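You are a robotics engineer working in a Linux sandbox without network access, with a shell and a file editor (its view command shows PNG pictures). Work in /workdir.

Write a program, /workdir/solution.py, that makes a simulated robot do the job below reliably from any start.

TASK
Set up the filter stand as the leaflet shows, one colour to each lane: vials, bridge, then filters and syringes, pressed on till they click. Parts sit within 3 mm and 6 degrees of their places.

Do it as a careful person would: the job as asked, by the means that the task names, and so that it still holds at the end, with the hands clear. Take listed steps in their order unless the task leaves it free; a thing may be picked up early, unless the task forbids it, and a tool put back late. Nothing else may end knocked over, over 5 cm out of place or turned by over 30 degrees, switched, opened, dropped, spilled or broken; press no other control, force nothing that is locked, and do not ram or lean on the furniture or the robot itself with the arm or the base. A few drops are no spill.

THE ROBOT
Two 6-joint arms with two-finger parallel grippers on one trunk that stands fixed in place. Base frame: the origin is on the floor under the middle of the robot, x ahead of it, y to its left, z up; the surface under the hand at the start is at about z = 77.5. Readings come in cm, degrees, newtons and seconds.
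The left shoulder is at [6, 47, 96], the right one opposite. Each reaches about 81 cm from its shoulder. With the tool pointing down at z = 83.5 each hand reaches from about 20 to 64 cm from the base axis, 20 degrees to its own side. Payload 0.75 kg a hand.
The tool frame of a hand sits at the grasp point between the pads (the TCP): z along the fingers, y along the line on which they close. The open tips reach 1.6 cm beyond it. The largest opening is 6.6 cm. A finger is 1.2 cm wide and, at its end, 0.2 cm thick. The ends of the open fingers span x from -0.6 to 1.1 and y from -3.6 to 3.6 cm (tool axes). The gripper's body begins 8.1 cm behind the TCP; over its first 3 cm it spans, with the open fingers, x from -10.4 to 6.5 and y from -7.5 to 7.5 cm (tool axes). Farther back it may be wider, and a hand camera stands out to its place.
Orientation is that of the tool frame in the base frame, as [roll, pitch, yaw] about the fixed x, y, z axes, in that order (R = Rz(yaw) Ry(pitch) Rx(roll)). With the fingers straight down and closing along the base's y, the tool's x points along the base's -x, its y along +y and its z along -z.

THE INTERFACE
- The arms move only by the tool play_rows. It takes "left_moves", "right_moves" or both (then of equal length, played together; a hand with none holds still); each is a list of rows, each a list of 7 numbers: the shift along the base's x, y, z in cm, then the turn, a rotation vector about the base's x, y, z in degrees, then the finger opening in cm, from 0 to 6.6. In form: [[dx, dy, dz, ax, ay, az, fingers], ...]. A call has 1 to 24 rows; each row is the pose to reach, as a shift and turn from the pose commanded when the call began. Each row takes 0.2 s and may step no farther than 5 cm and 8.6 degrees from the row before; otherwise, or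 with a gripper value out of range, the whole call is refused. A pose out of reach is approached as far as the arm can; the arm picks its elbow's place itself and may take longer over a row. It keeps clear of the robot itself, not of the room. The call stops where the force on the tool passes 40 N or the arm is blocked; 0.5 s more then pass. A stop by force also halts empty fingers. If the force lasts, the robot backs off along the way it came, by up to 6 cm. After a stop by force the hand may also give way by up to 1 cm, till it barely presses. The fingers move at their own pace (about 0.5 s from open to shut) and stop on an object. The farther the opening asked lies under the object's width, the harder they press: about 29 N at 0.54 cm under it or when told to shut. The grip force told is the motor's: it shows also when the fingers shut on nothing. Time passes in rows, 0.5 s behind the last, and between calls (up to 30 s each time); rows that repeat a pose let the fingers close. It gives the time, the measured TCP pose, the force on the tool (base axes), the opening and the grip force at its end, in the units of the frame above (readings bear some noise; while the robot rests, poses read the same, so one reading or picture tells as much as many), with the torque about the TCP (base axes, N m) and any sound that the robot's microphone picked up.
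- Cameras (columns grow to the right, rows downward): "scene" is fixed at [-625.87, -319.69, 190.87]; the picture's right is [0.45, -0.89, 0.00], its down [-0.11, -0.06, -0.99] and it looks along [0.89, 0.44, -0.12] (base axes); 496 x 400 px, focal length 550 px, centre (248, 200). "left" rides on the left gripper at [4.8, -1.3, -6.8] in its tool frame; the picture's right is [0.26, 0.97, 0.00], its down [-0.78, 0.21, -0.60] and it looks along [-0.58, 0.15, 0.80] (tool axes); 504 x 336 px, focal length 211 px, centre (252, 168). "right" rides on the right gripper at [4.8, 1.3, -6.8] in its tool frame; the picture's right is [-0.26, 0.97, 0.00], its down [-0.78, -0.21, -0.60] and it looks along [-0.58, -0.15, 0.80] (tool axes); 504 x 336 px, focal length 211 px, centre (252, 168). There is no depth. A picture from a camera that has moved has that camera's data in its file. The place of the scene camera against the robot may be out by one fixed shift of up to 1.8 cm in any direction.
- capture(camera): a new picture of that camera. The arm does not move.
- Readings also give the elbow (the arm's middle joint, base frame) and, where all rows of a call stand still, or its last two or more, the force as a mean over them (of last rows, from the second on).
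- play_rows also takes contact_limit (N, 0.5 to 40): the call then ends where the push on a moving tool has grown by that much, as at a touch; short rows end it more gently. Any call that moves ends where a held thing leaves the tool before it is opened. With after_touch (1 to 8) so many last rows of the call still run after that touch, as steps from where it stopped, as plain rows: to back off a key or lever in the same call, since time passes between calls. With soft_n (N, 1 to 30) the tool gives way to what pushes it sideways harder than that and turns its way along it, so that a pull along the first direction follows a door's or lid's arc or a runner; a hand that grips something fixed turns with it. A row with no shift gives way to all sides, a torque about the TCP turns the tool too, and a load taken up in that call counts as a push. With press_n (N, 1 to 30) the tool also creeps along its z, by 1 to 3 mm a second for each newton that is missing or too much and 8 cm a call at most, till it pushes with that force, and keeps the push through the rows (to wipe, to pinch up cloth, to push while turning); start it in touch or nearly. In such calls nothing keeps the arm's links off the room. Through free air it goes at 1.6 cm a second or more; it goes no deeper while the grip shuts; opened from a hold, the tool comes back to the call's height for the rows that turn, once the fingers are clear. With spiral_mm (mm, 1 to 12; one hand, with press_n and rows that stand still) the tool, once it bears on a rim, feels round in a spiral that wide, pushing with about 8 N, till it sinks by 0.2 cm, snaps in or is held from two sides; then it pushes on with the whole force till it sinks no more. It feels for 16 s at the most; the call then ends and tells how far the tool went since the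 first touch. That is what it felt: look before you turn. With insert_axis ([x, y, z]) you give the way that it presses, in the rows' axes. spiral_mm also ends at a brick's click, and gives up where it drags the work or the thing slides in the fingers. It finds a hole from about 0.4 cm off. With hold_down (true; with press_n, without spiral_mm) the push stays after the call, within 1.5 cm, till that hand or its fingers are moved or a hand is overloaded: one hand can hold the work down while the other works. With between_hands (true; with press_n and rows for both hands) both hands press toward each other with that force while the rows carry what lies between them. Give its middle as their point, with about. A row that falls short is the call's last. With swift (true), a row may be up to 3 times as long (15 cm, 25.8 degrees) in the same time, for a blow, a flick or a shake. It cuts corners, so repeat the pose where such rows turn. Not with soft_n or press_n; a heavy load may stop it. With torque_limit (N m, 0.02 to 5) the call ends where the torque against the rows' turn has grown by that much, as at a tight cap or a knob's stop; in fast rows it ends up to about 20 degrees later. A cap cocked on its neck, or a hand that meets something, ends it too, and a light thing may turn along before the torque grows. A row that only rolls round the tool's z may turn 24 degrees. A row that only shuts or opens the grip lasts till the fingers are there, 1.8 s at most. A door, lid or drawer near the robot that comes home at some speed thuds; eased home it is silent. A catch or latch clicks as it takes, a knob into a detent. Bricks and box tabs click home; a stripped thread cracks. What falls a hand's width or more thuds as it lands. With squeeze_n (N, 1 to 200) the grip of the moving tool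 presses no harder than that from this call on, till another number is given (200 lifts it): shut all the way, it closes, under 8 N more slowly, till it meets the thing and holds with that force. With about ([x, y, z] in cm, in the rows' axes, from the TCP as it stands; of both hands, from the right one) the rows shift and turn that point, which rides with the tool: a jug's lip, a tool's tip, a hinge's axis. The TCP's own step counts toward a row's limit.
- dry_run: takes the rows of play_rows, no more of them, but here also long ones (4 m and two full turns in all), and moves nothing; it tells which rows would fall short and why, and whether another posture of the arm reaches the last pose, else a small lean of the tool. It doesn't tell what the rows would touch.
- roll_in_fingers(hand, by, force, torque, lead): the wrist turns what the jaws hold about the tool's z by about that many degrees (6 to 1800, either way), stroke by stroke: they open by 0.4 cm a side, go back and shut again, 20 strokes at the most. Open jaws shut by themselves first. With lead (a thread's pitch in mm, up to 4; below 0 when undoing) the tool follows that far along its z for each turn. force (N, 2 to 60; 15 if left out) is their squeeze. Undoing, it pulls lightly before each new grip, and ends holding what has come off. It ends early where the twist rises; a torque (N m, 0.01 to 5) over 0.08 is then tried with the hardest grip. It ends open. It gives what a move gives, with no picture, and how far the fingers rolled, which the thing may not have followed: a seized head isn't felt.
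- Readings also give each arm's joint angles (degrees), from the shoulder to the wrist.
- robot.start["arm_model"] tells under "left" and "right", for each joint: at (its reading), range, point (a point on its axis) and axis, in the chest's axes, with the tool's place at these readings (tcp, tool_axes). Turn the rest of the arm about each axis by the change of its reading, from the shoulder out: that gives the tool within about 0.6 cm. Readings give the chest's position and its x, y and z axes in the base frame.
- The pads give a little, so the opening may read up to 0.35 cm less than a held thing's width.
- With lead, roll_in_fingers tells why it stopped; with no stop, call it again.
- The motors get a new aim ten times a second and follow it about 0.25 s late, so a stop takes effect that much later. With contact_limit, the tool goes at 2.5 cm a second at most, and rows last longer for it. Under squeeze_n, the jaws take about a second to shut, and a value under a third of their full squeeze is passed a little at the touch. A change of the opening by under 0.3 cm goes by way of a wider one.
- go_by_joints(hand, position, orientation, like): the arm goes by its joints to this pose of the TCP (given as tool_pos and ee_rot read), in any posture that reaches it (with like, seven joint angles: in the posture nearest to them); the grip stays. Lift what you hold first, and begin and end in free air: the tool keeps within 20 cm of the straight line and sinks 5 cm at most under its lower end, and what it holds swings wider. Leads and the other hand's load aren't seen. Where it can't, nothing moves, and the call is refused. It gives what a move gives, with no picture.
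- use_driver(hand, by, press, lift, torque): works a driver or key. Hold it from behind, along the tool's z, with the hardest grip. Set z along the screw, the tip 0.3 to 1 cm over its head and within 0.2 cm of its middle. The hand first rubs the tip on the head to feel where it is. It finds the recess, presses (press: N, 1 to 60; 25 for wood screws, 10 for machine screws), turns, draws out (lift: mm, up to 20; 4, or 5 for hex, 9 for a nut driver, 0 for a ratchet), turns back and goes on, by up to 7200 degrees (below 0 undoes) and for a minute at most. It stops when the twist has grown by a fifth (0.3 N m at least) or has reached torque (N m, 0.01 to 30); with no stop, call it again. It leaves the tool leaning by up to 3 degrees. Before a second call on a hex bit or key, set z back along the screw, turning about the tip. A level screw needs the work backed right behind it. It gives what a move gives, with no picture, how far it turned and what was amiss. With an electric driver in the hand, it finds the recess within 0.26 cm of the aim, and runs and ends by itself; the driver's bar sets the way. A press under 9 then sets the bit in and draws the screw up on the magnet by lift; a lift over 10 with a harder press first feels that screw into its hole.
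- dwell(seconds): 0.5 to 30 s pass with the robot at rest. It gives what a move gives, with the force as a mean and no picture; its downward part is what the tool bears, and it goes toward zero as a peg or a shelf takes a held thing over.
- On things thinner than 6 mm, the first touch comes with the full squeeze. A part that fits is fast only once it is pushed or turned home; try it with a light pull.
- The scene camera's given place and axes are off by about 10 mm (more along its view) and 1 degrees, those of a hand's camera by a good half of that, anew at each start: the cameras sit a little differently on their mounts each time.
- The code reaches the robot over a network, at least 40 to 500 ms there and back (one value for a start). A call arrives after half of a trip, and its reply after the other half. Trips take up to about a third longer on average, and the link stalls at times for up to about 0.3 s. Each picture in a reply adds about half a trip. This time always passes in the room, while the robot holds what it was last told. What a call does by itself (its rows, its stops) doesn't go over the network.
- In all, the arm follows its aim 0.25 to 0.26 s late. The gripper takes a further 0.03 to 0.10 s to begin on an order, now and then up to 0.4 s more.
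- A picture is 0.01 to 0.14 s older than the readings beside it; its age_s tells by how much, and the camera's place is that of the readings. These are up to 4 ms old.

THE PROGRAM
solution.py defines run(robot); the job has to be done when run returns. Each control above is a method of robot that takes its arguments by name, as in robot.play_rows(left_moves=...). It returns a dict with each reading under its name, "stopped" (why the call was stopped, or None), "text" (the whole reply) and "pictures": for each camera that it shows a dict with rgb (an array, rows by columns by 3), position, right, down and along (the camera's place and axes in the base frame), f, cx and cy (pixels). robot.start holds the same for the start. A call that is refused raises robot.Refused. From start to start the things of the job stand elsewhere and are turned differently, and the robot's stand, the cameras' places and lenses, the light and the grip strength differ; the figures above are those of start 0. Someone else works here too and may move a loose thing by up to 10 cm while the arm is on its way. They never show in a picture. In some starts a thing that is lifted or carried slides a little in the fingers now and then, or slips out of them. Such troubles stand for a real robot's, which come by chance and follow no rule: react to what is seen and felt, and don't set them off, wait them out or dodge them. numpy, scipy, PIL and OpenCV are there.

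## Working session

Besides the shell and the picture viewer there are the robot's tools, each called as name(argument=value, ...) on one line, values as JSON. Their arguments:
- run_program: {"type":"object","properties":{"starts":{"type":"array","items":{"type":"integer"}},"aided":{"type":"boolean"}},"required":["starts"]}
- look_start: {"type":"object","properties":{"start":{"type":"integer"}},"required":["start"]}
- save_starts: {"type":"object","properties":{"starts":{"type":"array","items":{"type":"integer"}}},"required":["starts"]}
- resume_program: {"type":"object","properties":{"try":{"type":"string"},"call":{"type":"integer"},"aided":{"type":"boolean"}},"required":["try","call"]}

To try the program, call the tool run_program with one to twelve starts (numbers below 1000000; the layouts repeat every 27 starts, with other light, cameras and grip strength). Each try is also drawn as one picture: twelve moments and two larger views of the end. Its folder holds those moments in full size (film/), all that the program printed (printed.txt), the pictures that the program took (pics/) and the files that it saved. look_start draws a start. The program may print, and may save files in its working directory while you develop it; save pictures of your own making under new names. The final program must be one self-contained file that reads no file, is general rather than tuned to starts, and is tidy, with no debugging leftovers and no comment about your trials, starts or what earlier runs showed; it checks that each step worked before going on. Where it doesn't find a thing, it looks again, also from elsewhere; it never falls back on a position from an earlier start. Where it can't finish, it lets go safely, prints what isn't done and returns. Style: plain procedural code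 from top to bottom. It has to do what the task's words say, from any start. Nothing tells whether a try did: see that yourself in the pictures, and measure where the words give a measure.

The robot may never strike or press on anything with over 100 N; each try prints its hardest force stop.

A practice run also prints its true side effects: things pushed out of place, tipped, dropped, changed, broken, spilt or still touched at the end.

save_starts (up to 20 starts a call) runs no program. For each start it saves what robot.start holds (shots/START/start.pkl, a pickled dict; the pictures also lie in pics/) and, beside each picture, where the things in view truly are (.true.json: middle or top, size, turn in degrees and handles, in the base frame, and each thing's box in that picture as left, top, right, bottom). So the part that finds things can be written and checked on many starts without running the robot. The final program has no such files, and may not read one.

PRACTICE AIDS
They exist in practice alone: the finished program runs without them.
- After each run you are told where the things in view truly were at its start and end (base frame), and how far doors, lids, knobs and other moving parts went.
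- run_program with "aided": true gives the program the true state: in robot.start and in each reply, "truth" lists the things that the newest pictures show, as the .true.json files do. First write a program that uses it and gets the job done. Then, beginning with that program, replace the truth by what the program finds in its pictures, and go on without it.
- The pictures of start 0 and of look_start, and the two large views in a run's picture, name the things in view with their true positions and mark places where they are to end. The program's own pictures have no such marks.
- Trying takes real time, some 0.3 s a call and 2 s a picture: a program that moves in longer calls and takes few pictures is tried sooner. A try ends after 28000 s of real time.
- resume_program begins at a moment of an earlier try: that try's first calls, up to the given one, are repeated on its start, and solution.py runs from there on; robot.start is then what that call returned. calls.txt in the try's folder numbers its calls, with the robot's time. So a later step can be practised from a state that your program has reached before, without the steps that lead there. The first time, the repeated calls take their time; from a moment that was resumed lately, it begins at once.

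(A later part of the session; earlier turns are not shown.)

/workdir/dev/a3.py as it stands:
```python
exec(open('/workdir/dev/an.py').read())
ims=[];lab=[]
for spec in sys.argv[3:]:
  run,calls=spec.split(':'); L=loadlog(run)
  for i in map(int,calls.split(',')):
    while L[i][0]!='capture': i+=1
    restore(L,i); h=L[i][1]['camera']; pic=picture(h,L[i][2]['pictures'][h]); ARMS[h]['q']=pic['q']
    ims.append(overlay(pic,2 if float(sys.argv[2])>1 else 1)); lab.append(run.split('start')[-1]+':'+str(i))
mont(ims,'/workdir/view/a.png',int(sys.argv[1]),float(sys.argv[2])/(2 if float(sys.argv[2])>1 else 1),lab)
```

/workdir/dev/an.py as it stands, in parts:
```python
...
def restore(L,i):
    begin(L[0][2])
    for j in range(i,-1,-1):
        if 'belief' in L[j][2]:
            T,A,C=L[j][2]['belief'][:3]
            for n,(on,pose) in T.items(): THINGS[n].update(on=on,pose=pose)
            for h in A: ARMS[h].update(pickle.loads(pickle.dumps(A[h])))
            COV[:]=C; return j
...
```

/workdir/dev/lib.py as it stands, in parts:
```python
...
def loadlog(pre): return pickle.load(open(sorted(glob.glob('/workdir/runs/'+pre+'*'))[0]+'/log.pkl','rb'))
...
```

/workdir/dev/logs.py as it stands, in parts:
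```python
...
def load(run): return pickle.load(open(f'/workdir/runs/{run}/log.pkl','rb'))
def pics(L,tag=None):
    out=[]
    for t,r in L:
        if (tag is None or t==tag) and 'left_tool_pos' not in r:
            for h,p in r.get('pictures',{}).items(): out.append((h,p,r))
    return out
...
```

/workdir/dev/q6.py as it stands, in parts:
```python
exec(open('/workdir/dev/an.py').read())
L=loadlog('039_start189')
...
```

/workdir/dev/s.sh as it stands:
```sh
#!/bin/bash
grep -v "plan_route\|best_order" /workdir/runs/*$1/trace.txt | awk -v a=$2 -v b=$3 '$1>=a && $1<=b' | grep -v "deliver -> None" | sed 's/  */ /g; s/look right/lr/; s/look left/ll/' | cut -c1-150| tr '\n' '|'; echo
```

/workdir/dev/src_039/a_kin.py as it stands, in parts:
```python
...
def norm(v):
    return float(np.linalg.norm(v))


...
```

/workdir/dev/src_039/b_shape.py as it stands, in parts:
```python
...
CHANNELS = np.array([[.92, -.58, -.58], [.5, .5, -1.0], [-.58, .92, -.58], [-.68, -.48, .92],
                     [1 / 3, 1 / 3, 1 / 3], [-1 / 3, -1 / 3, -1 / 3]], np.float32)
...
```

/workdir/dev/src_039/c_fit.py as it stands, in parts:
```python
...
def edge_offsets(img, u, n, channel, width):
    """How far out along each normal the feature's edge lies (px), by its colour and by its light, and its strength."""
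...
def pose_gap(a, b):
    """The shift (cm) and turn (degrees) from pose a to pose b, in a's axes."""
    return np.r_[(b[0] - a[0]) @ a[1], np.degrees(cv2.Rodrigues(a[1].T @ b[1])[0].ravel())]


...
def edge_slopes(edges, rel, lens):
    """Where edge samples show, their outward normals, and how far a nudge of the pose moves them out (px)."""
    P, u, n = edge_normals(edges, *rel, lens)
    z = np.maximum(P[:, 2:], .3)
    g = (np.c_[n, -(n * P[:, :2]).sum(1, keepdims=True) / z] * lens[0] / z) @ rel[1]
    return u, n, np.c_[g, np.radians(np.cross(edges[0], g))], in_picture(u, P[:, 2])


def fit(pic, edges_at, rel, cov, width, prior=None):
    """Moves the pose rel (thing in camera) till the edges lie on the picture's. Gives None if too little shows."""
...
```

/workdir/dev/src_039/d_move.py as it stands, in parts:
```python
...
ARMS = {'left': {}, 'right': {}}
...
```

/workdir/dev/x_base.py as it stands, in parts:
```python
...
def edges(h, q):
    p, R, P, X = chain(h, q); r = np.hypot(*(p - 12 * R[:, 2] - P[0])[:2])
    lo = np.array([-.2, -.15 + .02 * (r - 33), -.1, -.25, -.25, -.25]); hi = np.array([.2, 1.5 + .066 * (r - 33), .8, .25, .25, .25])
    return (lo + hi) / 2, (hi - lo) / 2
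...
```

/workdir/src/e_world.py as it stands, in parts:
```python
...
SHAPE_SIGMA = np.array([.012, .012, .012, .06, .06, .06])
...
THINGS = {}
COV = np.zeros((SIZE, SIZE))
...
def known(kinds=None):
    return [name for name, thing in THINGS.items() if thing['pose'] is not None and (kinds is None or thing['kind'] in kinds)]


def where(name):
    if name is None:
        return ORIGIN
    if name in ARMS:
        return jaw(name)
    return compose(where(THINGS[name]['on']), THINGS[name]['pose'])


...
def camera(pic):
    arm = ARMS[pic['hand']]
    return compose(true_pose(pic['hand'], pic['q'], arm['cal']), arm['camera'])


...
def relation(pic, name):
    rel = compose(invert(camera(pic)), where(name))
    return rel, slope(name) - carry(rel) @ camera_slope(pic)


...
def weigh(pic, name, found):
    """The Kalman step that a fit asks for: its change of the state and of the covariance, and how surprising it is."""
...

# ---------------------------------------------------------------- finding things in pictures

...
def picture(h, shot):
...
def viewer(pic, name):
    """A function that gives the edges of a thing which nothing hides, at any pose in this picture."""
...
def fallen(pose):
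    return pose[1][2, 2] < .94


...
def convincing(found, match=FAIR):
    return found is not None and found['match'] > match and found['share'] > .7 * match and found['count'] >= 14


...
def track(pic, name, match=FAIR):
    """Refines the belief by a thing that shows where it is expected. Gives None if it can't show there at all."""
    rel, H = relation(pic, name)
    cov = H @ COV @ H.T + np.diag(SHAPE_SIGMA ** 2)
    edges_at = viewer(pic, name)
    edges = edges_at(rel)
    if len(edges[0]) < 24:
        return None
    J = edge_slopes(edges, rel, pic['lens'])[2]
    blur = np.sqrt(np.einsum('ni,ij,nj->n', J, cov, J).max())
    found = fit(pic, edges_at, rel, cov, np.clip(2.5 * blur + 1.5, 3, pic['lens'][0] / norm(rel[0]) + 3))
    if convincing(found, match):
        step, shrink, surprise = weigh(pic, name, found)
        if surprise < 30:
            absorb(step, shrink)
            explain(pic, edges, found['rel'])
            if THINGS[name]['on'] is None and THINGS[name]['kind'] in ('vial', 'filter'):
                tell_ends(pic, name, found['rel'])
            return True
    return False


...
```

```bash
cd /workdir; grep -n "thud\|held" runs/041_start217/trace.txt; dev/s.sh 041_start217 400 700 | cut -c1-7000
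```

```text
339:625    !! play_rows stopped in row 9 (right hand): the held thing left the tool; the commanded pose is now the measured one thud 
341:626    !! play_rows None thud 
405 take -> True|405 fit_part right yellow syringe|407 lr stand -> b rf yf gf bf ys! gs bs|409 lr yellow syringe -> gf bf rs ys! gs bs|411 lr stand -> b rf yf gf bf rs! ys! gs bs|413 lr yellow syringe -> gf bf rs ys! gs bs|415 lr stand -> b rf yf gf bf rs! ys! gs bs|417 lr yellow syringe -> gf bf rs ys! gs bs|419 lr stand -> b yf gf bf rs! ys! gs bs|421 lr yellow syringe -> gf bf rs ys! gs bs|423 lr stand -> b rf yf gf bf rs ys! gs bs|425 lr yellow syringe -> gf bf rs ys! gs bs|427 lr stand -> b rf yf gf bf rs! ys gs bs|429 lr yellow syringe -> gf bf rs ys! gs bs|430 snap_in right yellow syringe 0.67|430 lower right yellow syringe 1.27 -> False|438 snap_in -> False|439 fit_part -> False|439 put_away right yellow syringe|439 fit_part right yellow syringe|441 lr syringe block -> ys sb|443 lr yellow syringe -> ys sb|444 set_down right yellow syringe 3.0|444 lower right yellow syringe 0.35 -> False|461 set_down -> False|463 lr syringe block -> ys! sb|465 lr yellow syringe -> ys! sb|467 lr syringe block -> ys! sb!|469 lr syringe block -> ys sb!|471 lr syringe block -> ys fb sb!|472 search syringe block|473 lr syringe block -> ys! fb|475 lr syringe block -> s b gv bv yf gf bf ys! gs bs fb|477 lr syringe block -> ys fb|479 lr syringe block -> s b yv gv bv gf bf ys! bs sb!|481 lr syringe block -> s b rv yv gv rf ys! fb sb!|483 lr syringe block -> s b yv gv bv gf bf ys! fb|485 lr syringe block -> gf ys gs fb|487 ll syringe block -> |489 ll syringe block -> b rv yv rf yf|491 ll syringe block -> s b rv rf rs|493 ll syringe block -> s b rv yv gv bv rf gf bf gs bs|495 ll syringe block -> s b rv yv gv bv rf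 yf rs|497 ll syringe block -> s b rv yv gv rf yf|499 ll syringe block -> rf rs|501 lr syringe block -> ys|503 lr syringe block -> ys! fb sb!|505 lr syringe block -> s b yv gv bv yf gf bf ys! gs bs fb sb!|507 lr syringe block -> s b rv yv bv rf yf bf ys! sb!|509 lr syringe block -> s bv ys fb sb!|512 ll syringe block -> |514 ll syringe block -> |516 ll syringe block -> s b rv yv rf yf rs|518 ll syringe block -> s b rv yv gv bv rf yf gf rs gs fb|520 ll syringe block -> |521 search -> False|521 fit_part -> False|521 fit_part right yellow syringe|523 lr syringe block -> ys sb!|525 lr syringe block -> ys fb sb!|527 lr syringe block -> ys fb sb!|528 search syringe block|530 lr syringe block -> ys! fb|532 lr syringe block -> s b gv bv yf gf bf ys! gs bs fb|534 lr syringe block -> ys fb|536 lr syringe block -> s b yv gv bv gf bf ys! bs sb!|538 lr syringe block -> s b rv yv gv rf ys! fb sb!|540 lr syringe block -> s b yv gv bv gf bf ys fb|542 lr syringe block -> gf ys! gs bs fb|544 ll syringe block -> |546 ll syringe block -> b rv yv rf yf|548 ll syringe block -> s b rv rf rs|550 ll syringe block -> s b rv yv gv bv rf gf bf gs bs|552 ll syringe block -> s b rv yv gv bv rf yf rs|554 ll syringe block -> s b rv yv gv rf yf|556 ll syringe block -> rf rs|558 lr syringe block -> ys|560 lr syringe block -> ys! fb sb!|562 lr syringe block -> s b yv gv bv yf gf bf ys gs bs fb sb!|564 lr syringe block -> s b rv yv bv rf yf bf ys! sb!|566 lr syringe block -> s bv bf! ys fb sb!|569 ll syringe block -> |571 ll syringe block -> |573 ll syringe block -> s b rv yv rf yf gf rs|575 ll syringe block -> s b rv yv gv bv rf yf gf rs gs fb|577 ll syringe block -> |578 search -> False|580 lr syringe block -> ys sb!|582 lr syringe block -> ys sb!|584 lr syringe block -> ys fb sb!|585 search syringe block|587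 lr syringe block -> ys! fb|589 lr syringe block -> s b gv bv yf gf bf ys! gs bs fb|591 lr syringe block -> ys fb|593 lr syringe block -> s b yv gv bv gf bf ys bs sb!|595 lr syringe block -> s b rv yv gv rf ys fb sb!|597 lr syringe block -> s b yv gv bv gf bf ys fb|599 lr syringe block -> gf ys gs bs fb|601 ll syringe block -> |603 ll syringe block -> b rv yv rf yf|605 ll syringe block -> s b rv rf rs|607 ll syringe block -> s b rv yv gv bv rf gf bf gs bs|609 ll syringe block -> s b rv yv gv bv rf yf rs|611 ll syringe block -> s b rv yv gv rf yf|613 ll syringe block -> rf rs|615 lr syringe block -> ys|617 lr syringe block -> ys! fb sb!|619 lr syringe block -> s b yv gv bv yf gf bf ys! gs bs fb sb!|621 lr syringe block -> s b rv yv bv rf yf bf ys! sb!|623 lr syringe block -> s bv ys fb sb!|625 !! play_rows stopped in row 9 (right hand): the held thing left the tool; the commanded pose is now the measured one thud |625 travel FAILED right [ 21. -31. 108.]|626 !! play_rows None thud |626 ll syringe block -> |628 ll syringe block -> |630 ll syringe block -> s b rv yv rf yf rs|632 ll syringe block -> s b rv yv gv bv rf yf gf rs gs fb|634 ll syringe block -> |635 search -> False|635 fit_part -> False|635 lay_down right yellow syringe -> None|637 put_away -> None|637 search yellow syringe|638 ll yellow syringe -> |640 ll yellow syringe -> s b rv yv rf yf|642 ll yellow syringe -> s b rv rf rs|644 ll yellow syringe -> s b rv yv gv bv rf gf bf gs bs|646 ll yellow syringe -> s b rv yv gv bv rf yf rs fb|648 ll yellow syringe -> s b rv yv gv rf yf|650 ll yellow syringe -> rf rs|653 lr yellow syringe -> fb sb!|655 lr yellow syringe -> s b gv bv yf gf bf fb sb!|657 lr yellow syringe -> s b bv bf bs fb sb!|659 lr yellow syringe -> s b rv yv gv bv rf gf bf rs bs sb!|661 lr yellow syringe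 -> s b rv yv gv bv gf bf gs bs fb sb!|663 lr yellow syringe -> s b yv gv bv yf gf bf fb sb!|665 lr yellow syringe -> gf bf gs bs fb|667 ll yellow syringe -> |669 ll yellow syringe -> |671 ll yellow syringe -> s b rv yv rf yf rs|673 ll yellow syringe -> s b rv yv gv bv rf yf gf rs gs fb|675 ll yellow syringe -> |678 lr yellow syringe -> |680 lr yellow syringe -> fb sb!|682 lr yellow syringe -> s b yv gv bv yf gf bf gs bs fb sb!|684 lr yellow syringe -> s b rv yv gv bv rf! yf gf bf gs sb!|686 lr yellow syringe -> fb sb!|687 search -> False|
```

```bash
cd /workdir && dev/s.sh 041_start217 385 406; python3 dev/a3.py 3 1 041_start217:398,407,409,429,443,463; python3 dev/an.py 041_start217 399-408 430-438
```

```text
393 !! play_rows None snap |393 lower -> True|393 snap_in -> True|395 fit_part -> True|395 lr green syringe -> b gf bf ys gs bs sb|396 deliver yellow syringe|396 plan right yellow syringe at [ 56.63 -32.28 78.31] tilt 59 az -52|396 take right yellow syringe|397 lr yellow syringe -> ys sb|399 lr yellow syringe -> ys sb|405 take -> True|405 fit_part right yellow syringe|
399 r 5 dq [0. 0. 0. 0. 0. 0.] F [3. 2. 4.] op 3.63 
400 capture
401 r 7 dq [-4.13 1.98 0.15 -3.16 -4.02 0.85] F [-7. -3. 3.] op 3.63 
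402 r 3 dq [0.25 -0.02 0.02 0.25 -0.01 0.01] F [2. 1. -1.] op 3.63 
403 r 2 dq [0. 0.2 -0.08 0.16 0.02 -0.16] F [-9. -5. 3.] op 3.63 
404 r 4 dq [-0.01 0.08 -0.22 -0.04 0.31 -0.01] F [-8. -6. 0.] op 1.55 
405 r 8 dq [-0.03 -6.11 -0. 2.1 2.22 -5.8 ] F [-2. -2. -7.] op 1.52 | est [ 3.38 -33.68 -6.12] tilt 0.4 true [ 3.18 -33.7 -6.08] t0 
406 r 24 dq [29.38 -3.09 -39.73 6.42 -5.83 -36.43] F [-3. -5. -0.] op 1.55 | est [-6.03 2.4 19.28] tilt 16.0 true [-6.82 0.9 18.72] t16 
407 r 7 dq [0.16 14.42 -0.18 0.07 0.2 -0.27] F [-0. -1. 3.] op 1.55 | est [-5.67 3.54 3.14] tilt 1.5 true [-5.72 3.4 3.02] t1 
408 capture
430 capture
431 r 3 dq [0. 0. 0. 0. 0. 0.] F [3. 4. 4.] op 1.55 | est [0.13 -0.06 0.96] tilt 1.0 true [-0.12 -0.2 0.82] t2 
432 r 3 dq [-0.02 0.05 -0.34 0.3 -0.05 -0.52] F [5. 8. 0.] op 1.55 | est [0.13 0.04 1.06] tilt 1.0 true [-0.12 -0.1 0.92] t2 
433 r 3 dq [0.03 0.39 -0.26 -0. 0.28 -0.23] F [-12. -20. -2.] op 1.55 | est [0.11 -0.02 0.76] tilt 0.5 true [-0.12 -0.1 0.62] t2 
434 r 3 dq [0.02 0.01 0.04 -0.14 -0.03 0.1 ] F [-5. -8. 3.] op 1.55 | est [0.12 -0.01 0.77] tilt 0.5 true [-0.12 -0.1 0.62] t2 
435 r 3 dq [-0.02 -0.05 0.18 -0.13 -0.25 0.25] F [-0. -0. 5.] op 1.55 | est [0.16 0.03 0.76] tilt 0.7 true [-0.12 -0.1 0.62] t2 
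436 r 3 dq [0.05 0.14 0. -0.62 -0.09 0.21] F [-6. -11. 4.] op 1.55 | est [0.27 0.03 0.76] tilt 0.8 true [-0.02 -0.1 0.62] t2 
437 r 3 dq [-0.01 0.07 -0.19 0.16 0.1 -0.22] F [-11. -17. 4.] op 1.55 | est [0.26 0.04 0.76] tilt 0.7 true [-0.02 -0.1 0.62] t3 
438 r 3 dq [0.01 -0.02 0.11 -0.15 -0.09 0.19] F [0. -0. 9.] op 1.55 | est [0.28 0.04 0.75] tilt 0.8 true [-0.02 -0.1 0.62] t3 
```

View /workdir/view/a.png

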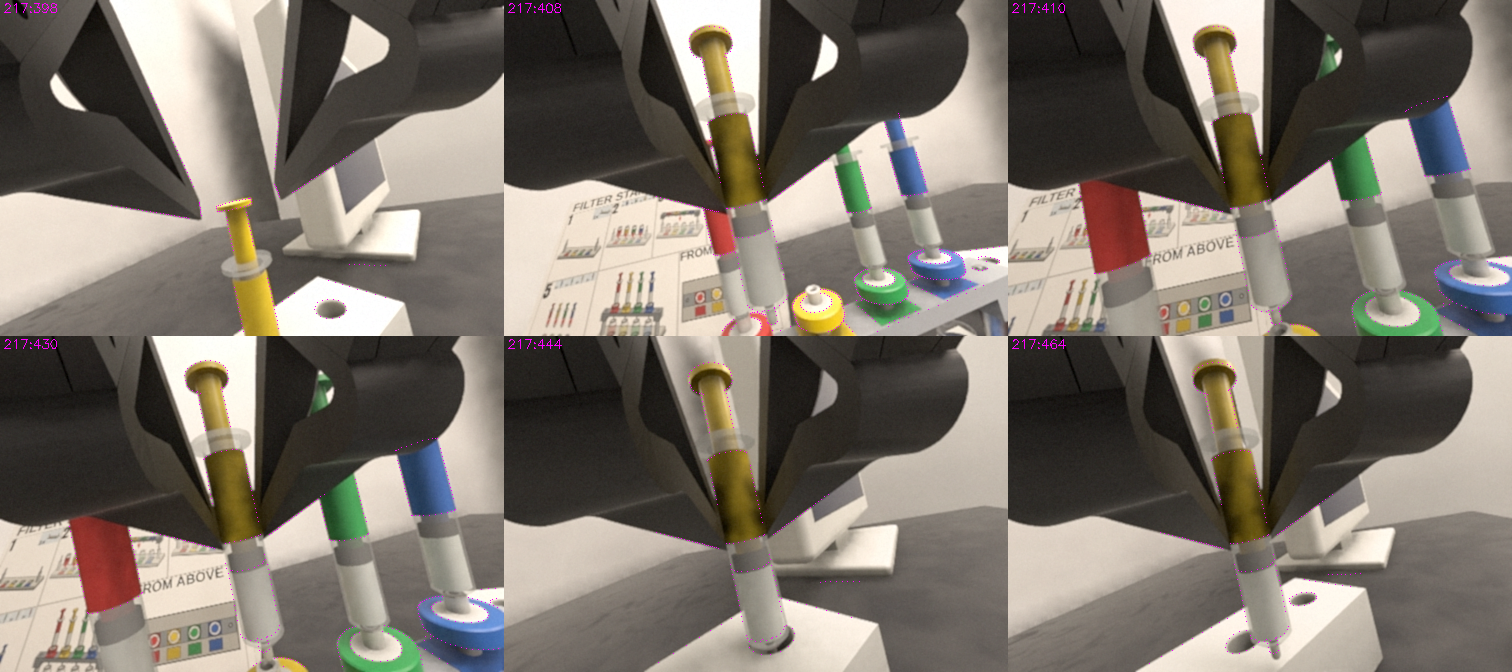

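```bash
cd /workdir && cat > dev/q7.py <<'E'
exec(open('/workdir/dev/an.py').read())
L=loadlog(sys.argv[1]); name=sys.argv[2]
for i in map(int,sys.argv[3].split(',')):
    restore(L,i); h=L[i][1]['camera']; pic=picture(h,L[i][2]['pictures'][h]); ARMS[h]['q']=pic['q']
    rel,H=relation(pic,name); cov=H@COV@H.T+np.diag(SHAPE_SIGMA**2); ea=viewer(pic,name); edges=ea(rel)
    J=edge_slopes(edges,rel,pic['lens'])[2]; blur=np.sqrt(np.einsum('ni,ij,nj->n',J,cov,J).max()); w=np.clip(2.5*blur+1.5,3,pic['lens'][0]/norm(rel[0])+3)
    f=fit(pic,ea,rel,cov,w)
    print(i,'n',len(edges[0]),'w %.1f'%w,{k:round(float(f[k]),2) for k in ('count','share','tinted','match')},'surprise %.1f'%weigh(pic,name,f)[2],pose_gap(rel,f['rel']),'sd',np.sqrt(np.diag(cov)))
E
python3 dev/q7.py 041_start217 "yellow syringe" 408,410,412,414,428,430,444,464;  python3 dev/q7.py 041_start217 "syringe block" 442,444,464,466,468,470,480
```

```text
408 n 148 w 19.3 {'count': 52.0, 'share': 0.36, 'tinted': 91.0, 'match': 0.33} surprise 0.1 [ 0.01 -0.01  0.02 -0.28 -0.28  0.  ] sd [0.25 0.3  0.15 2.55 2.22 0.08]
410 n 148 w 19.4 {'count': 39.0, 'share': 0.27, 'tinted': 92.0, 'match': 0.14} surprise 0.2 [-0.02  0.04  0.03 -0.04 -0.13  0.  ] sd [0.26 0.3  0.15 2.57 2.24 0.08]
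412 n 148 w 19.5 {'count': 44.0, 'share': 0.3, 'tinted': 91.0, 'match': 0.19} surprise 0.1 [ 0.02 -0.03  0.02 -0.49 -0.39 -0.  ] sd [0.26 0.3  0.16 2.59 2.26 0.08]
414 n 148 w 19.6 {'count': 45.0, 'share': 0.3, 'tinted': 93.0, 'match': 0.19} surprise 0.2 [-0.03  0.07  0.03  0.08 -0.07  0.  ] sd [0.26 0.3  0.16 2.61 2.28 0.08]
428 n 143 w 5.0 {'count': 47.0, 'share': 0.33, 'tinted': 88.0, 'match': 0.41} surprise 0.2 [-0.01  0.   -0.02 -0.04 -0.01 -0.  ] sd [0.04 0.05 0.04 0.3  0.27 0.09]
430 n 143 w 5.6 {'count': 38.0, 'share': 0.27, 'tinted': 87.0, 'match': 0.31} surprise 0.8 [-0.02  0.04 -0.03  0.08  0.05 -0.  ] sd [0.06 0.06 0.04 0.42 0.4  0.09]
444 n 135 w 3.8 {'count': 57.0, 'share': 0.42, 'tinted': 89.0, 'match': 0.47} surprise 0.1 [ 0.   -0.   -0.    0.02  0.01 -0.  ] sd [0.04 0.05 0.02 0.27 0.2  0.08]
464 n 144 w 4.8 {'count': 41.0, 'share': 0.28, 'tinted': 90.0, 'match': 0.31} surprise 0.8 [-0.02  0.03 -0.    0.12 -0.04 -0.  ] sd [0.05 0.06 0.03 0.41 0.36 0.08]
442 n 47 w 3.0 {'count': 33.0, 'share': 0.7, 'tinted': 0.0, 'match': 0.7} surprise 0.1 [-0.    0.   -0.   -0.02  0.03  0.02] sd [0.03 0.05 0.03 0.15 0.12 0.16]
444 n 26 w 3.2 {'count': 21.0, 'share': 0.81, 'tinted': 0.0, 'match': 0.81} surprise 0.1 [0.   0.01 0.   0.01 0.01 0.01] sd [0.03 0.04 0.03 0.14 0.13 0.16]
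464 n 47 w 3.0 {'count': 36.0, 'share': 0.77, 'tinted': 0.0, 'match': 0.77} surprise 0.1 [ 0.    0.   -0.   -0.01  0.02  0.02] sd [0.03 0.04 0.03 0.14 0.11 0.15]
466 n 24 w 3.2 {'count': 19.0, 'share': 0.79, 'tinted': 0.0, 'match': 0.79} surprise 0.1 [0.01 0.01 0.01 0.01 0.01 0.  ] sd [0.03 0.04 0.04 0.14 0.13 0.16]
468 n 51 w 4.4 {'count': 1.0, 'share': 0.02, 'tinted': 0.0, 'match': 0.02} surprise 0.2 [ 0.02 -0.01  0.   -0.   -0.01  0.01] sd [0.06 0.06 0.05 0.16 0.15 0.17]
470 n 53 w 4.8 {'count': 0.0, 'share': 0.0, 'tinted': 0.0, 'match': 0.0} surprise 0.0 [0. 0. 0. 0. 0. 0.] sd [0.06 0.07 0.06 0.16 0.16 0.17]
480 n 57 w 3.0 {'count': 19.0, 'share': 0.33, 'tinted': 0.0, 'match': 0.33} surprise 2.4 [-0.01  0.04 -0.05  0.09 -0.02 -0.05] sd [0.04 0.04 0.05 0.12 0.1  0.12]
```

```bash
cd /workdir && grep -n -A1 "^CHANNELS" dev/src_037/b_shape.py; cat > dev/q8.py <<'E'
exec(open('/workdir/dev/an.py').read())
L=loadlog(sys.argv[1]); name=sys.argv[2]; ims=[]
for i in map(int,sys.argv[3].split(',')):
    restore(L,i); h=L[i][1]['camera']; pic=picture(h,L[i][2]['pictures'][h]); ARMS[h]['q']=pic['q']
    rel,H=relation(pic,name); edges=viewer(pic,name)(rel)
    u,n,J,seen=edge_slopes(edges,rel,pic['lens']); rough,off,st=edge_offsets(pic['img'],u,n,edges[3],4)
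    np.set_printoptions(precision=1)
    if not ims:
      for k in range(0,len(u),3): print(edges[0][k],edges[3][k],'%.1f %.1f %.0f'%(rough[k],off[k],st[k]),end=' | ')
    s=4; im=cv2.resize(cv2.cvtColor(pic['img'].astype(np.uint8),cv2.COLOR_RGB2BGR),None,fx=s,fy=s,interpolation=cv2.INTER_CUBIC)
    for k in range(len(u)):
        for p,c in ((u[k],(255,0,255)),(u[k]+rough[k]*n[k],(0,255,0)),(u[k]+off[k]*n[k],(255,128,0))): cv2.circle(im,(int((p[0]+.5)*s),int((p[1]+.5)*s)),1,c,-1)
    a,b=np.maximum(0,(u.min(0)-15)*s).astype(int),((u.max(0)+15)*s).astype(int); ims.append(cv2.rotate(im[a[1]:b[1],a[0]:b[0]],cv2.ROTATE_180))
H=max(i.shape[0] for i in ims); cv2.imwrite('/workdir/view/a.png',np.hstack([np.pad(i,((0,H-i.shape[0]),(0,4),(0,0))) for i in ims]))
E
python3 dev/q8.py 041_start217 "yellow syringe" 410,444
```

```text
7:CHANNELS = np.array([[.92, -.58, -.58], [.42, .42, -1.08], [-.58, .92, -.58], [-.68, -.48, .92],
8-                     [1 / 3, 1 / 3, 1 / 3], [-1 / 3, -1 / 3, -1 / 3]], np.float32)
[0.6 0.6 4.9] 1 -3.1 -3.1 7 | [0.  0.9 4.9] 1 -1.7 -0.5 10 | [-0.6  0.6  4.9] 1 -1.5 -0.5 14 | [-0.9  0.   4.9] 1 -1.9 -1.9 7 | [0.4 0.8 8.5] 1 -1.5 -1.5 6 | [-0.2  0.8  8.5] 1 0.1 1.2 7 | [-0.8  0.4  8.5] 1 -0.1 -0.1 7 | [-0.8 -0.2  8.5] 1 -1.2 -1.2 13 | [0.7 0.6 6.4] 1 -4.0 -4.0 0 | [0.7 0.6 7. ] 1 2.2 2.2 4 | [0.7 0.6 7.5] 1 -2.7 -2.7 4 | [-0.8 -0.4  5.4] 1 -1.1 -1.1 3 | [-0.8 -0.4  6. ] 1 -1.0 -1.8 3 | [-0.8 -0.4  6.6] 1 -1.2 -1.4 4 | [-0.8 -0.4  7.2] 1 -1.6 -1.6 8 | [-0.8 -0.4  7.7] 1 -1.8 -1.8 0 | [0.4 0.3 9.9] 1 -2.1 -2.1 8 | [ 0.4  0.3 10.5] 1 -1.7 -1.7 10 | [ 0.4  0.3 11.1] 1 -2.2 -2.2 12 | [-0.5 -0.3  9.7] 1 0.0 0.4 13 | [-0.5 -0.3 10.3] 1 -0.3 0.4 25 | [-0.5 -0.3 10.9] 1 -0.5 0.4 23 | [-0.5 -0.3 11.5] 1 0.2 0.2 22 | [ 0.8  0.4 11.9] 1 -2.2 -2.2 6 | [-0.6 -0.7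 11.9] 1 -2.1 -2.1 7 | [-0.  -0.9 11.9] 1 2.5 2.5 0 | [ 0.6  0.7 12.1] 1 -0.1 0.1 8 | [ 0.   0.9 12.1] 1 0.3 1.6 18 | [-0.6  0.7 12.1] 1 1.2 1.9 23 | [-0.9  0.2 12.1] 1 1.2 1.9 27 | [-0.8 -0.4 12.1] 1 0.8 0.1 0 | [0.4 0.6 3.7] 5 -0.5 -0.1 34 | [-0.2  0.7  3.7] 5 -0.3 -0.2 13 | [-0.7  0.2  3.7] 5 -0.5 -0.4 19 | [0.6 0.6 1. ] 4 1.3 1.3 29 | [0.  0.9 1. ] 4 -2.0 -2.0 3 | [-0.6  0.6  1. ] 4 0.7 0.6 15 | [-0.9  0.   1. ] 4 0.2 -0.0 22 | [0.7 0.5 1.7] 4 -1.0 -1.0 19 | [0.7 0.5 2.4] 4 -5.9 -5.9 0 | [0.7 0.5 3.1] 4 2.7 2.7 1 | [0.7 0.5 3.7] 4 4.5 5.0 0 | [-0.8 -0.4  1.7] 4 -2.4 -2.4 15 | [-0.8 -0.4  2.4] 4 0.2 0.1 12 | [-0.8 -0.4  3.1] 4 4.5 4.8 0 | [-0.8 -0.4  3.7] 4 3.2 3.6 1 | [0.1 0.2 0.1] 4 3.1 3.1 10 | [-0.2  0.   0.1] 4 -0.3 -0.4 17 | [0.2 0.1 0.5] 4 2.6 2.6 4 | [-0.2 -0.1  0.5] 4 -0.2 -0.2 7 | 
```

View /workdir/view/a.png

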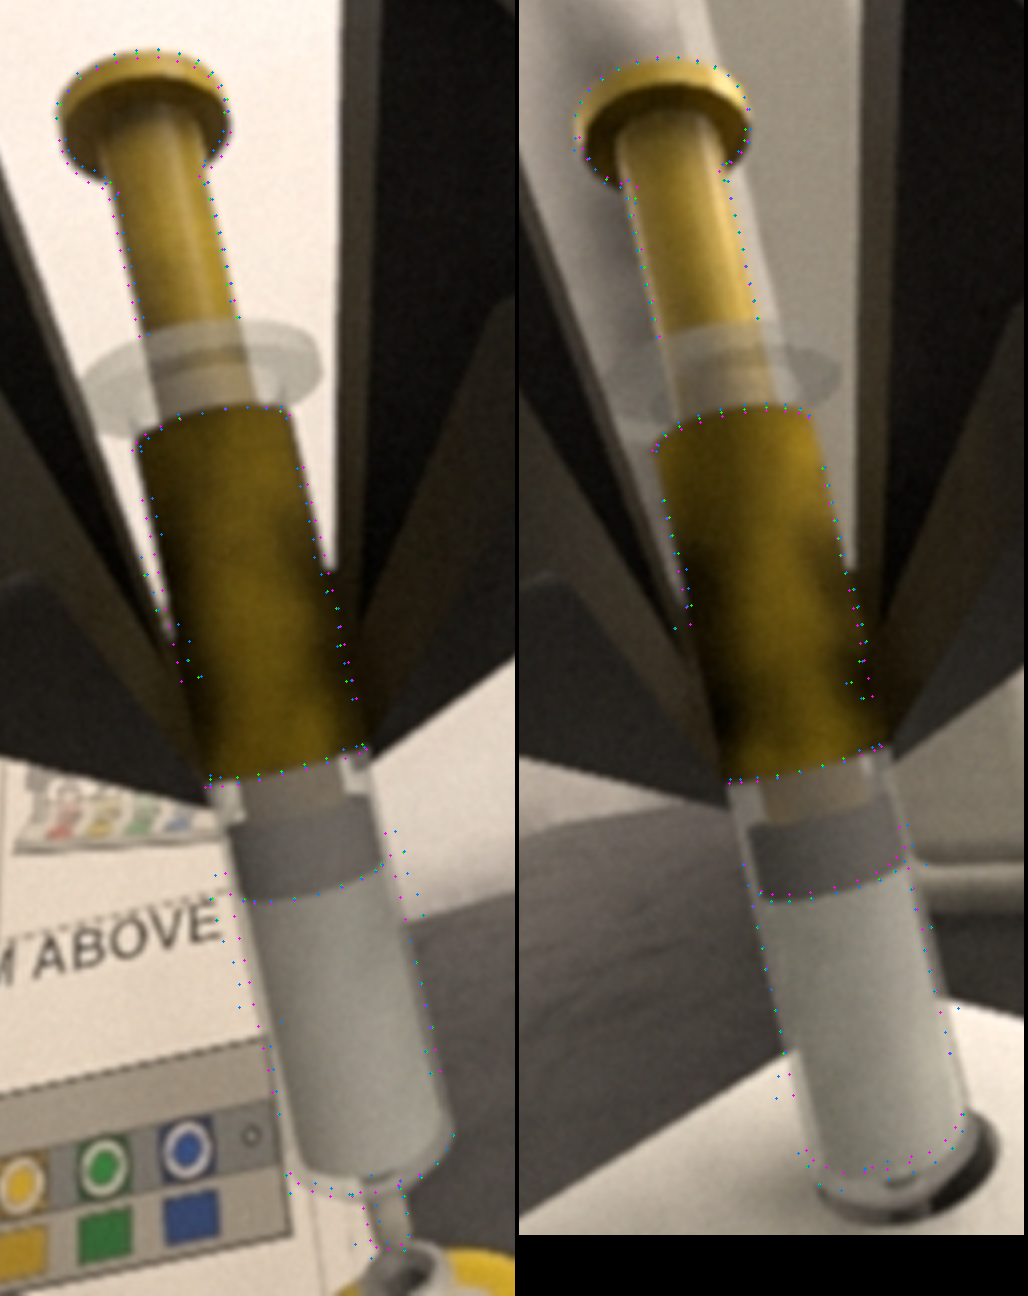

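```bash
cd /workdir && cat > dev/r4.py <<'E'
# replay with variants: track every thing in logged looks
exec(open('/workdir/dev/an.py').read())
def balance(img):
    px=img[::4,::4].reshape(-1,3); px=px[(px.min(1)>35)&(px.max(1)<245)]
    g=np.median(px/px.mean(1,keepdims=True),0); return img/g.astype(np.float32),g
VARS={'new':(0,[.5,.5,-1]),'old':(0,[.42,.42,-1.08]),'wb new':(1,[.5,.5,-1]),'wb old':(1,[.42,.42,-1.08]),'wb mid':(1,[.46,.46,-1.04])}
for tag in sys.argv[1:]:
  rows=[]; L=loadlog(tag); G=[]
  for i in range(30,min(len(L),560)):
    if L[i][0]!='capture' or 'belief' not in L[i][2]: continue
    restore(L,i); h=L[i][1]['camera']; pic=picture(h,L[i][2]['pictures'][h]); ARMS[h]['q']=pic['q']
    b,g=balance(pic['img']); pics=[pic,dict(pic,img=b)]; G.append((h,g))
    for name in known():
        if name=='monitor' or norm(where(name)[0]-camera(pic)[0])>35: continue
        rel,H=relation(pic,name); cov=H@COV@H.T+np.diag(SHAPE_SIGMA**2)+np.diag([.03,.03,.03,.3,.3,0])**2; E=viewer(pic,name)(rel); n=len(E[0])
        if n<50: continue
        res={}
        for v,(wb,ch) in VARS.items():
            if THINGS[name]['colour']!=1 and v not in ('old','wb old'): continue
            CHANNELS[1]=ch; f=fit(pics[wb],lambda _:E,rel,cov,4)
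            res[v]=(f['match'],f['share'],convincing(f)) if f else (0,0,False)
        rows.append((tag[-3:],i,name,THINGS[name]['on'] in ARMS,fallen(where(name)),res))
  pickle.dump(rows,open('/tmp/r4_%s.pkl'%tag,'wb'))
  print(tag,[(h,np.median([g for k,g in G if k==h],0),np.std([g for k,g in G if k==h],0).max().round(3)) for h in ARMS if any(k==h for k,g in G)])
E
cat > dev/r5.py <<'E'
import pickle,glob,numpy as np,collections
np.set_printoptions(precision=2,suppress=True,linewidth=200)
R=[r for f in glob.glob('/tmp/r4_*.pkl') for r in pickle.load(open(f,'rb'))]
for k in ('stand','vial','bridge','filter','syringe','block'):
  for held in (True,False):
   for yel in (True,False):
    S=[r for r in R if r[2].split()[-1]==k and r[3]==held and r[2].startswith('yel')==yel]
    if not S: continue
    print(k,'held' if held else '','yellow' if yel else '',len(S),' | '.join('%s: fail %d %s'%(v,sum(not r[5][v][2] for r in S),np.percentile([r[5][v][0] for r in S],[2,10,50])) for v in S[0][5]))
S=[r for r in R if r[4] and r[2].startswith('yel')]
if S: print('fallen yellow',len(S),' | '.join('%s: fail %d %s'%(v,sum(not r[5][v][2] for r in S),np.percentile([r[5][v][0] for r in S],[2,10,50])) for v in S[0][5]))
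E
export OMP_NUM_THREADS=1 OPENBLAS_NUM_THREADS=1; ls -d runs/037* runs/041* runs/039* runs/038* | xargs -n1 basename | xargs -P2 -n4 timeout 560 python3 dev/r4.py | cut -c1-200; python3 dev/r5.py
```

```text
037_start135 [('left', array([1.07, 1.  , 0.93], dtype=float32), np.float32(0.004)), ('right', array([1.04, 0.99, 0.97], dtype=float32), np.float32(0.0))]
037_start137 [('left', array([0.99, 1.01, 1.  ], dtype=float32), np.float32(0.006)), ('right', array([1.03, 1.  , 0.98], dtype=float32), np.float32(0.0))]
037_start138 [('left', array([1.03, 1.01, 0.96], dtype=float32), np.float32(0.005)), ('right', array([1.02, 1.01, 0.97], dtype=float32), np.float32(0.0))]
037_start140 [('left', array([1., 1., 1.], dtype=float32), np.float32(0.003)), ('right', array([1.02, 1.01, 0.97], dtype=float32), np.float32(0.005))]
037_start144 [('left', array([1.04, 1.  , 0.96], dtype=float32), np.float32(0.005)), ('right', array([1.03, 0.99, 0.97], dtype=float32), np.float32(0.0))]
037_start150 [('left', array([0.97, 1.01, 1.02], dtype=float32), np.float32(0.008)), ('right', array([0.98, 1.01, 1.02], dtype=float32), np.float32(0.006))]
037_start151 [('left', array([1., 1., 1.], dtype=float32), np.float32(0.009)), ('right', array([0.98, 1.01, 1.02], dtype=float32), np.float32(0.006))]
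037_start152 [('left', array([0.98, 1.01, 1.01], dtype=float32), np.float32(0.006)), ('right', array([0.95, 1.01, 1.04], dtype=float32), np.float32(0.009))]
038_start162 [('left', array([1.01, 1.01, 0.98], dtype=float32), np.float32(0.005)), ('right', array([1.  , 1.01, 0.99], dtype=float32), np.float32(0.006))]
038_start163 [('left', array([1.03, 1.01, 0.97], dtype=float32), np.float32(0.004)), ('right', array([1.07, 1.  , 0.93], dtype=float32), np.float32(0.004))]
038_start165 [('left', array([1.02, 1.02, 0.96], dtype=float32), np.float32(0.005)), ('right', array([1.06, 1.  , 0.94], dtype=float32), np.float32(0.005))]
038_start166 [('left', array([1.  , 1.01, 0.99], dtype=float32), np.float32(0.006)), ('right', array([1.  , 1.01, 0.99], dtype=float32), np.float32(0.007))]
038_start168 [('left', array([0.95, 1.01, 1.04], dtype=float32), np.float32(0.007)), ('right', array([0.96, 1.  , 1.04], dtype=float32), np.float32(0.008))]
038_start170 [('left', array([0.96, 1.03, 1.01], dtype=float32), np.float32(0.004)), ('right', array([1.02, 1.02, 0.96], dtype=float32), np.float32(0.004))]
038_start173 [('left', array([1.01, 0.99, 1.  ], dtype=float32), np.float32(0.006)), ('right', array([1.03, 0.99, 0.98], dtype=float32), np.float32(0.006))]
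038_start175 [('left', array([0.94, 1.01, 1.05], dtype=float32), np.float32(0.006)), ('right', array([0.96, 1.  , 1.04], dtype=float32), np.float32(0.008))]
037_start153 [('left', array([1.01, 1.01, 0.98], dtype=float32), np.float32(0.004)), ('right', array([0.97, 1.  , 1.04], dtype=float32), np.float32(0.0))]
037_start155 [('left', array([0.99, 1.01, 0.99], dtype=float32), np.float32(0.006)), ('right', array([0.96, 1.01, 1.03], dtype=float32), np.float32(0.007))]
037_start156 [('left', array([0.94, 0.99, 1.07], dtype=float32), np.float32(0.007)), ('right', array([1.01, 0.99, 1.  ], dtype=float32), np.float32(0.0))]
037_start157 [('left', array([1.04, 1.01, 0.95], dtype=float32), np.float32(0.005)), ('right', array([1.04, 1.01, 0.95], dtype=float32), np.float32(0.004))]
039_start189 [('left', array([1.06, 1.  , 0.94], dtype=float32), np.float32(0.004)), ('right', array([1.04, 0.98, 0.97], dtype=float32), np.float32(0.004))]
039_start190 [('left', array([0.99, 1.  , 1.01], dtype=float32), np.float32(0.007)), ('right', array([0.97, 1.  , 1.03], dtype=float32), np.float32(0.007))]
039_start192 [('left', array([0.98, 1.01, 1.01], dtype=float32), np.float32(0.005)), ('right', array([1.02, 1.01, 0.97], dtype=float32), np.float32(0.004))]
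039_start194 [('left', array([0.98, 1.  , 1.02], dtype=float32), np.float32(0.008)), ('right', array([1.11, 0.97, 0.92], dtype=float32), np.float32(0.005))]
039_start195 [('left', array([0.99, 1.01, 1.01], dtype=float32), np.float32(0.008)), ('right', array([0.98, 1.01, 1.02], dtype=float32), np.float32(0.007))]
039_start196 [('left', array([1.02, 1.01, 0.98], dtype=float32), np.float32(0.009)), ('right', array([1.01, 1.01, 0.98], dtype=float32), np.float32(0.005))]
039_start197 [('left', array([1.1 , 0.99, 0.92], dtype=float32), np.float32(0.005)), ('right', array([1., 1., 1.], dtype=float32), np.float32(0.006))]
041_start217 [('left', array([1.03, 1.02, 0.96], dtype=float32), np.float32(0.007)), ('right', array([1.08, 1.  , 0.92], dtype=float32), np.float32(0.005))]
041_start220 [('left', array([1.03, 1.  , 0.97], dtype=float32), np.float32(0.006)), ('right', array([1.02, 1.  , 0.98], dtype=float32), np.float32(0.003))]
041_start222 [('left', array([1.07, 1.01, 0.92], dtype=float32), np.float32(0.006)), ('right', array([1.01, 1.02, 0.97], dtype=float32), np.float32(0.004))]
041_start223 [('left', array([1.02, 1.01, 0.96], dtype=float32), np.float32(0.008)), ('right', array([1.1 , 1.01, 0.89], dtype=float32), np.float32(0.008))]
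041_start224 [('left', array([1., 1., 1.], dtype=float32), np.float32(0.007)), ('right', array([1.01, 0.98, 1.01], dtype=float32), np.float32(0.008))]
041_start226 [('left', array([1.01, 1.  , 0.99], dtype=float32), np.float32(0.004)), ('right', array([1.  , 1.01, 0.99], dtype=float32), np.float32(0.007))]
041_start227 [('left', array([1.05, 1.  , 0.95], dtype=float32), np.float32(0.002)), ('right', array([1.01, 1.01, 0.99], dtype=float32), np.float32(0.003))]
041_start229 [('left', array([0.96, 1.  , 1.04], dtype=float32), np.float32(0.009)), ('right', array([0.98, 0.99, 1.03], dtype=float32), np.float32(0.007))]
041_start230 [('left', array([0.99, 1.  , 1.  ], dtype=float32), np.float32(0.007)), ('right', array([0.98, 1.01, 1.01], dtype=float32), np.float32(0.007))]
041_start235 [('left', array([1.  , 1.01, 0.99], dtype=float32), np.float32(0.006)), ('right', array([0.98, 1.01, 1.01], dtype=float32), np.float32(0.006))]
041_start239 [('left', array([1.02, 1.01, 0.97], dtype=float32), np.float32(0.008)), ('right', array([1.05, 1.  , 0.95], dtype=float32), np.float32(0.005))]
stand   611 old: fail 18 [0.46 0.63 0.89] | wb old: fail 17 [0.47 0.64 0.9 ]
vial held yellow 65 new: fail 9 [0.03 0.39 0.68] | old: fail 4 [0.08 0.58 0.72] | wb new: fail 6 [0.04 0.49 0.73] | wb old: fail 4 [0.1  0.56 0.7 ] | wb mid: fail 5 [0.05 0.52 0.73]
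vial held  173 old: fail 2 [0.57 0.71 0.83] | wb old: fail 2 [0.59 0.71 0.83]
vial  yellow 220 new: fail 2 [0.52 0.62 0.74] | old: fail 6 [0.46 0.53 0.64] | wb new: fail 3 [0.52 0.61 0.74] | wb old: fail 11 [0.43 0.53 0.64] | wb mid: fail 6 [0.46 0.58 0.7 ]
vial   666 old: fail 13 [0.49 0.64 0.79] | wb old: fail 12 [0.49 0.64 0.79]
bridge held  87 old: fail 0 [0.67 0.77 0.86] | wb old: fail 0 [0.69 0.78 0.86]
bridge   712 old: fail 19 [0.41 0.71 0.88] | wb old: fail 17 [0.38 0.7  0.88]
filter held yellow 63 new: fail 1 [0.58 0.71 0.79] | old: fail 2 [0.47 0.61 0.71] | wb new: fail 1 [0.53 0.7  0.79] | wb old: fail 2 [0.49 0.61 0.72] | wb mid: fail 1 [0.5  0.65 0.76]
filter held  206 old: fail 1 [0.63 0.7  0.79] | wb old: fail 1 [0.62 0.69 0.79]
filter  yellow 391 new: fail 16 [0.44 0.55 0.72] | old: fail 22 [0.44 0.54 0.67] | wb new: fail 9 [0.48 0.57 0.72] | wb old: fail 21 [0.44 0.52 0.67] | wb mid: fail 9 [0.48 0.57 0.7 ]
filter   1202 old: fail 13 [0.5  0.59 0.74] | wb old: fail 12 [0.51 0.59 0.74]
syringe held yellow 100 new: fail 65 [0.14 0.21 0.4 ] | old: fail 7 [0.34 0.49 0.64] | wb new: fail 42 [0.19 0.34 0.52] | wb old: fail 11 [0.37 0.48 0.67] | wb mid: fail 12 [0.31 0.45 0.63]
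syringe held  181 old: fail 33 [0.05 0.09 0.71] | wb old: fail 30 [0.04 0.11 0.69]
syringe  yellow 216 new: fail 28 [0.3  0.43 0.68] | old: fail 6 [0.46 0.57 0.71] | wb new: fail 18 [0.37 0.49 0.7 ] | wb old: fail 5 [0.47 0.58 0.73] | wb mid: fail 7 [0.47 0.55 0.73]
syringe   677 old: fail 6 [0.54 0.64 0.8 ] | wb old: fail 10 [0.5  0.64 0.8 ]
block   371 old: fail 10 [0.47 0.66 0.85] | wb old: fail 11 [0.46 0.67 0.85]
fallen yellow 38 new: fail 15 [0.1  0.24 0.56] | old: fail 5 [0.1  0.45 0.62] | wb new: fail 7 [0.13 0.34 0.62] | wb old: fail 6 [0.14 0.42 0.63] | wb mid: fail 3 [0.1  0.52 0.67]
```

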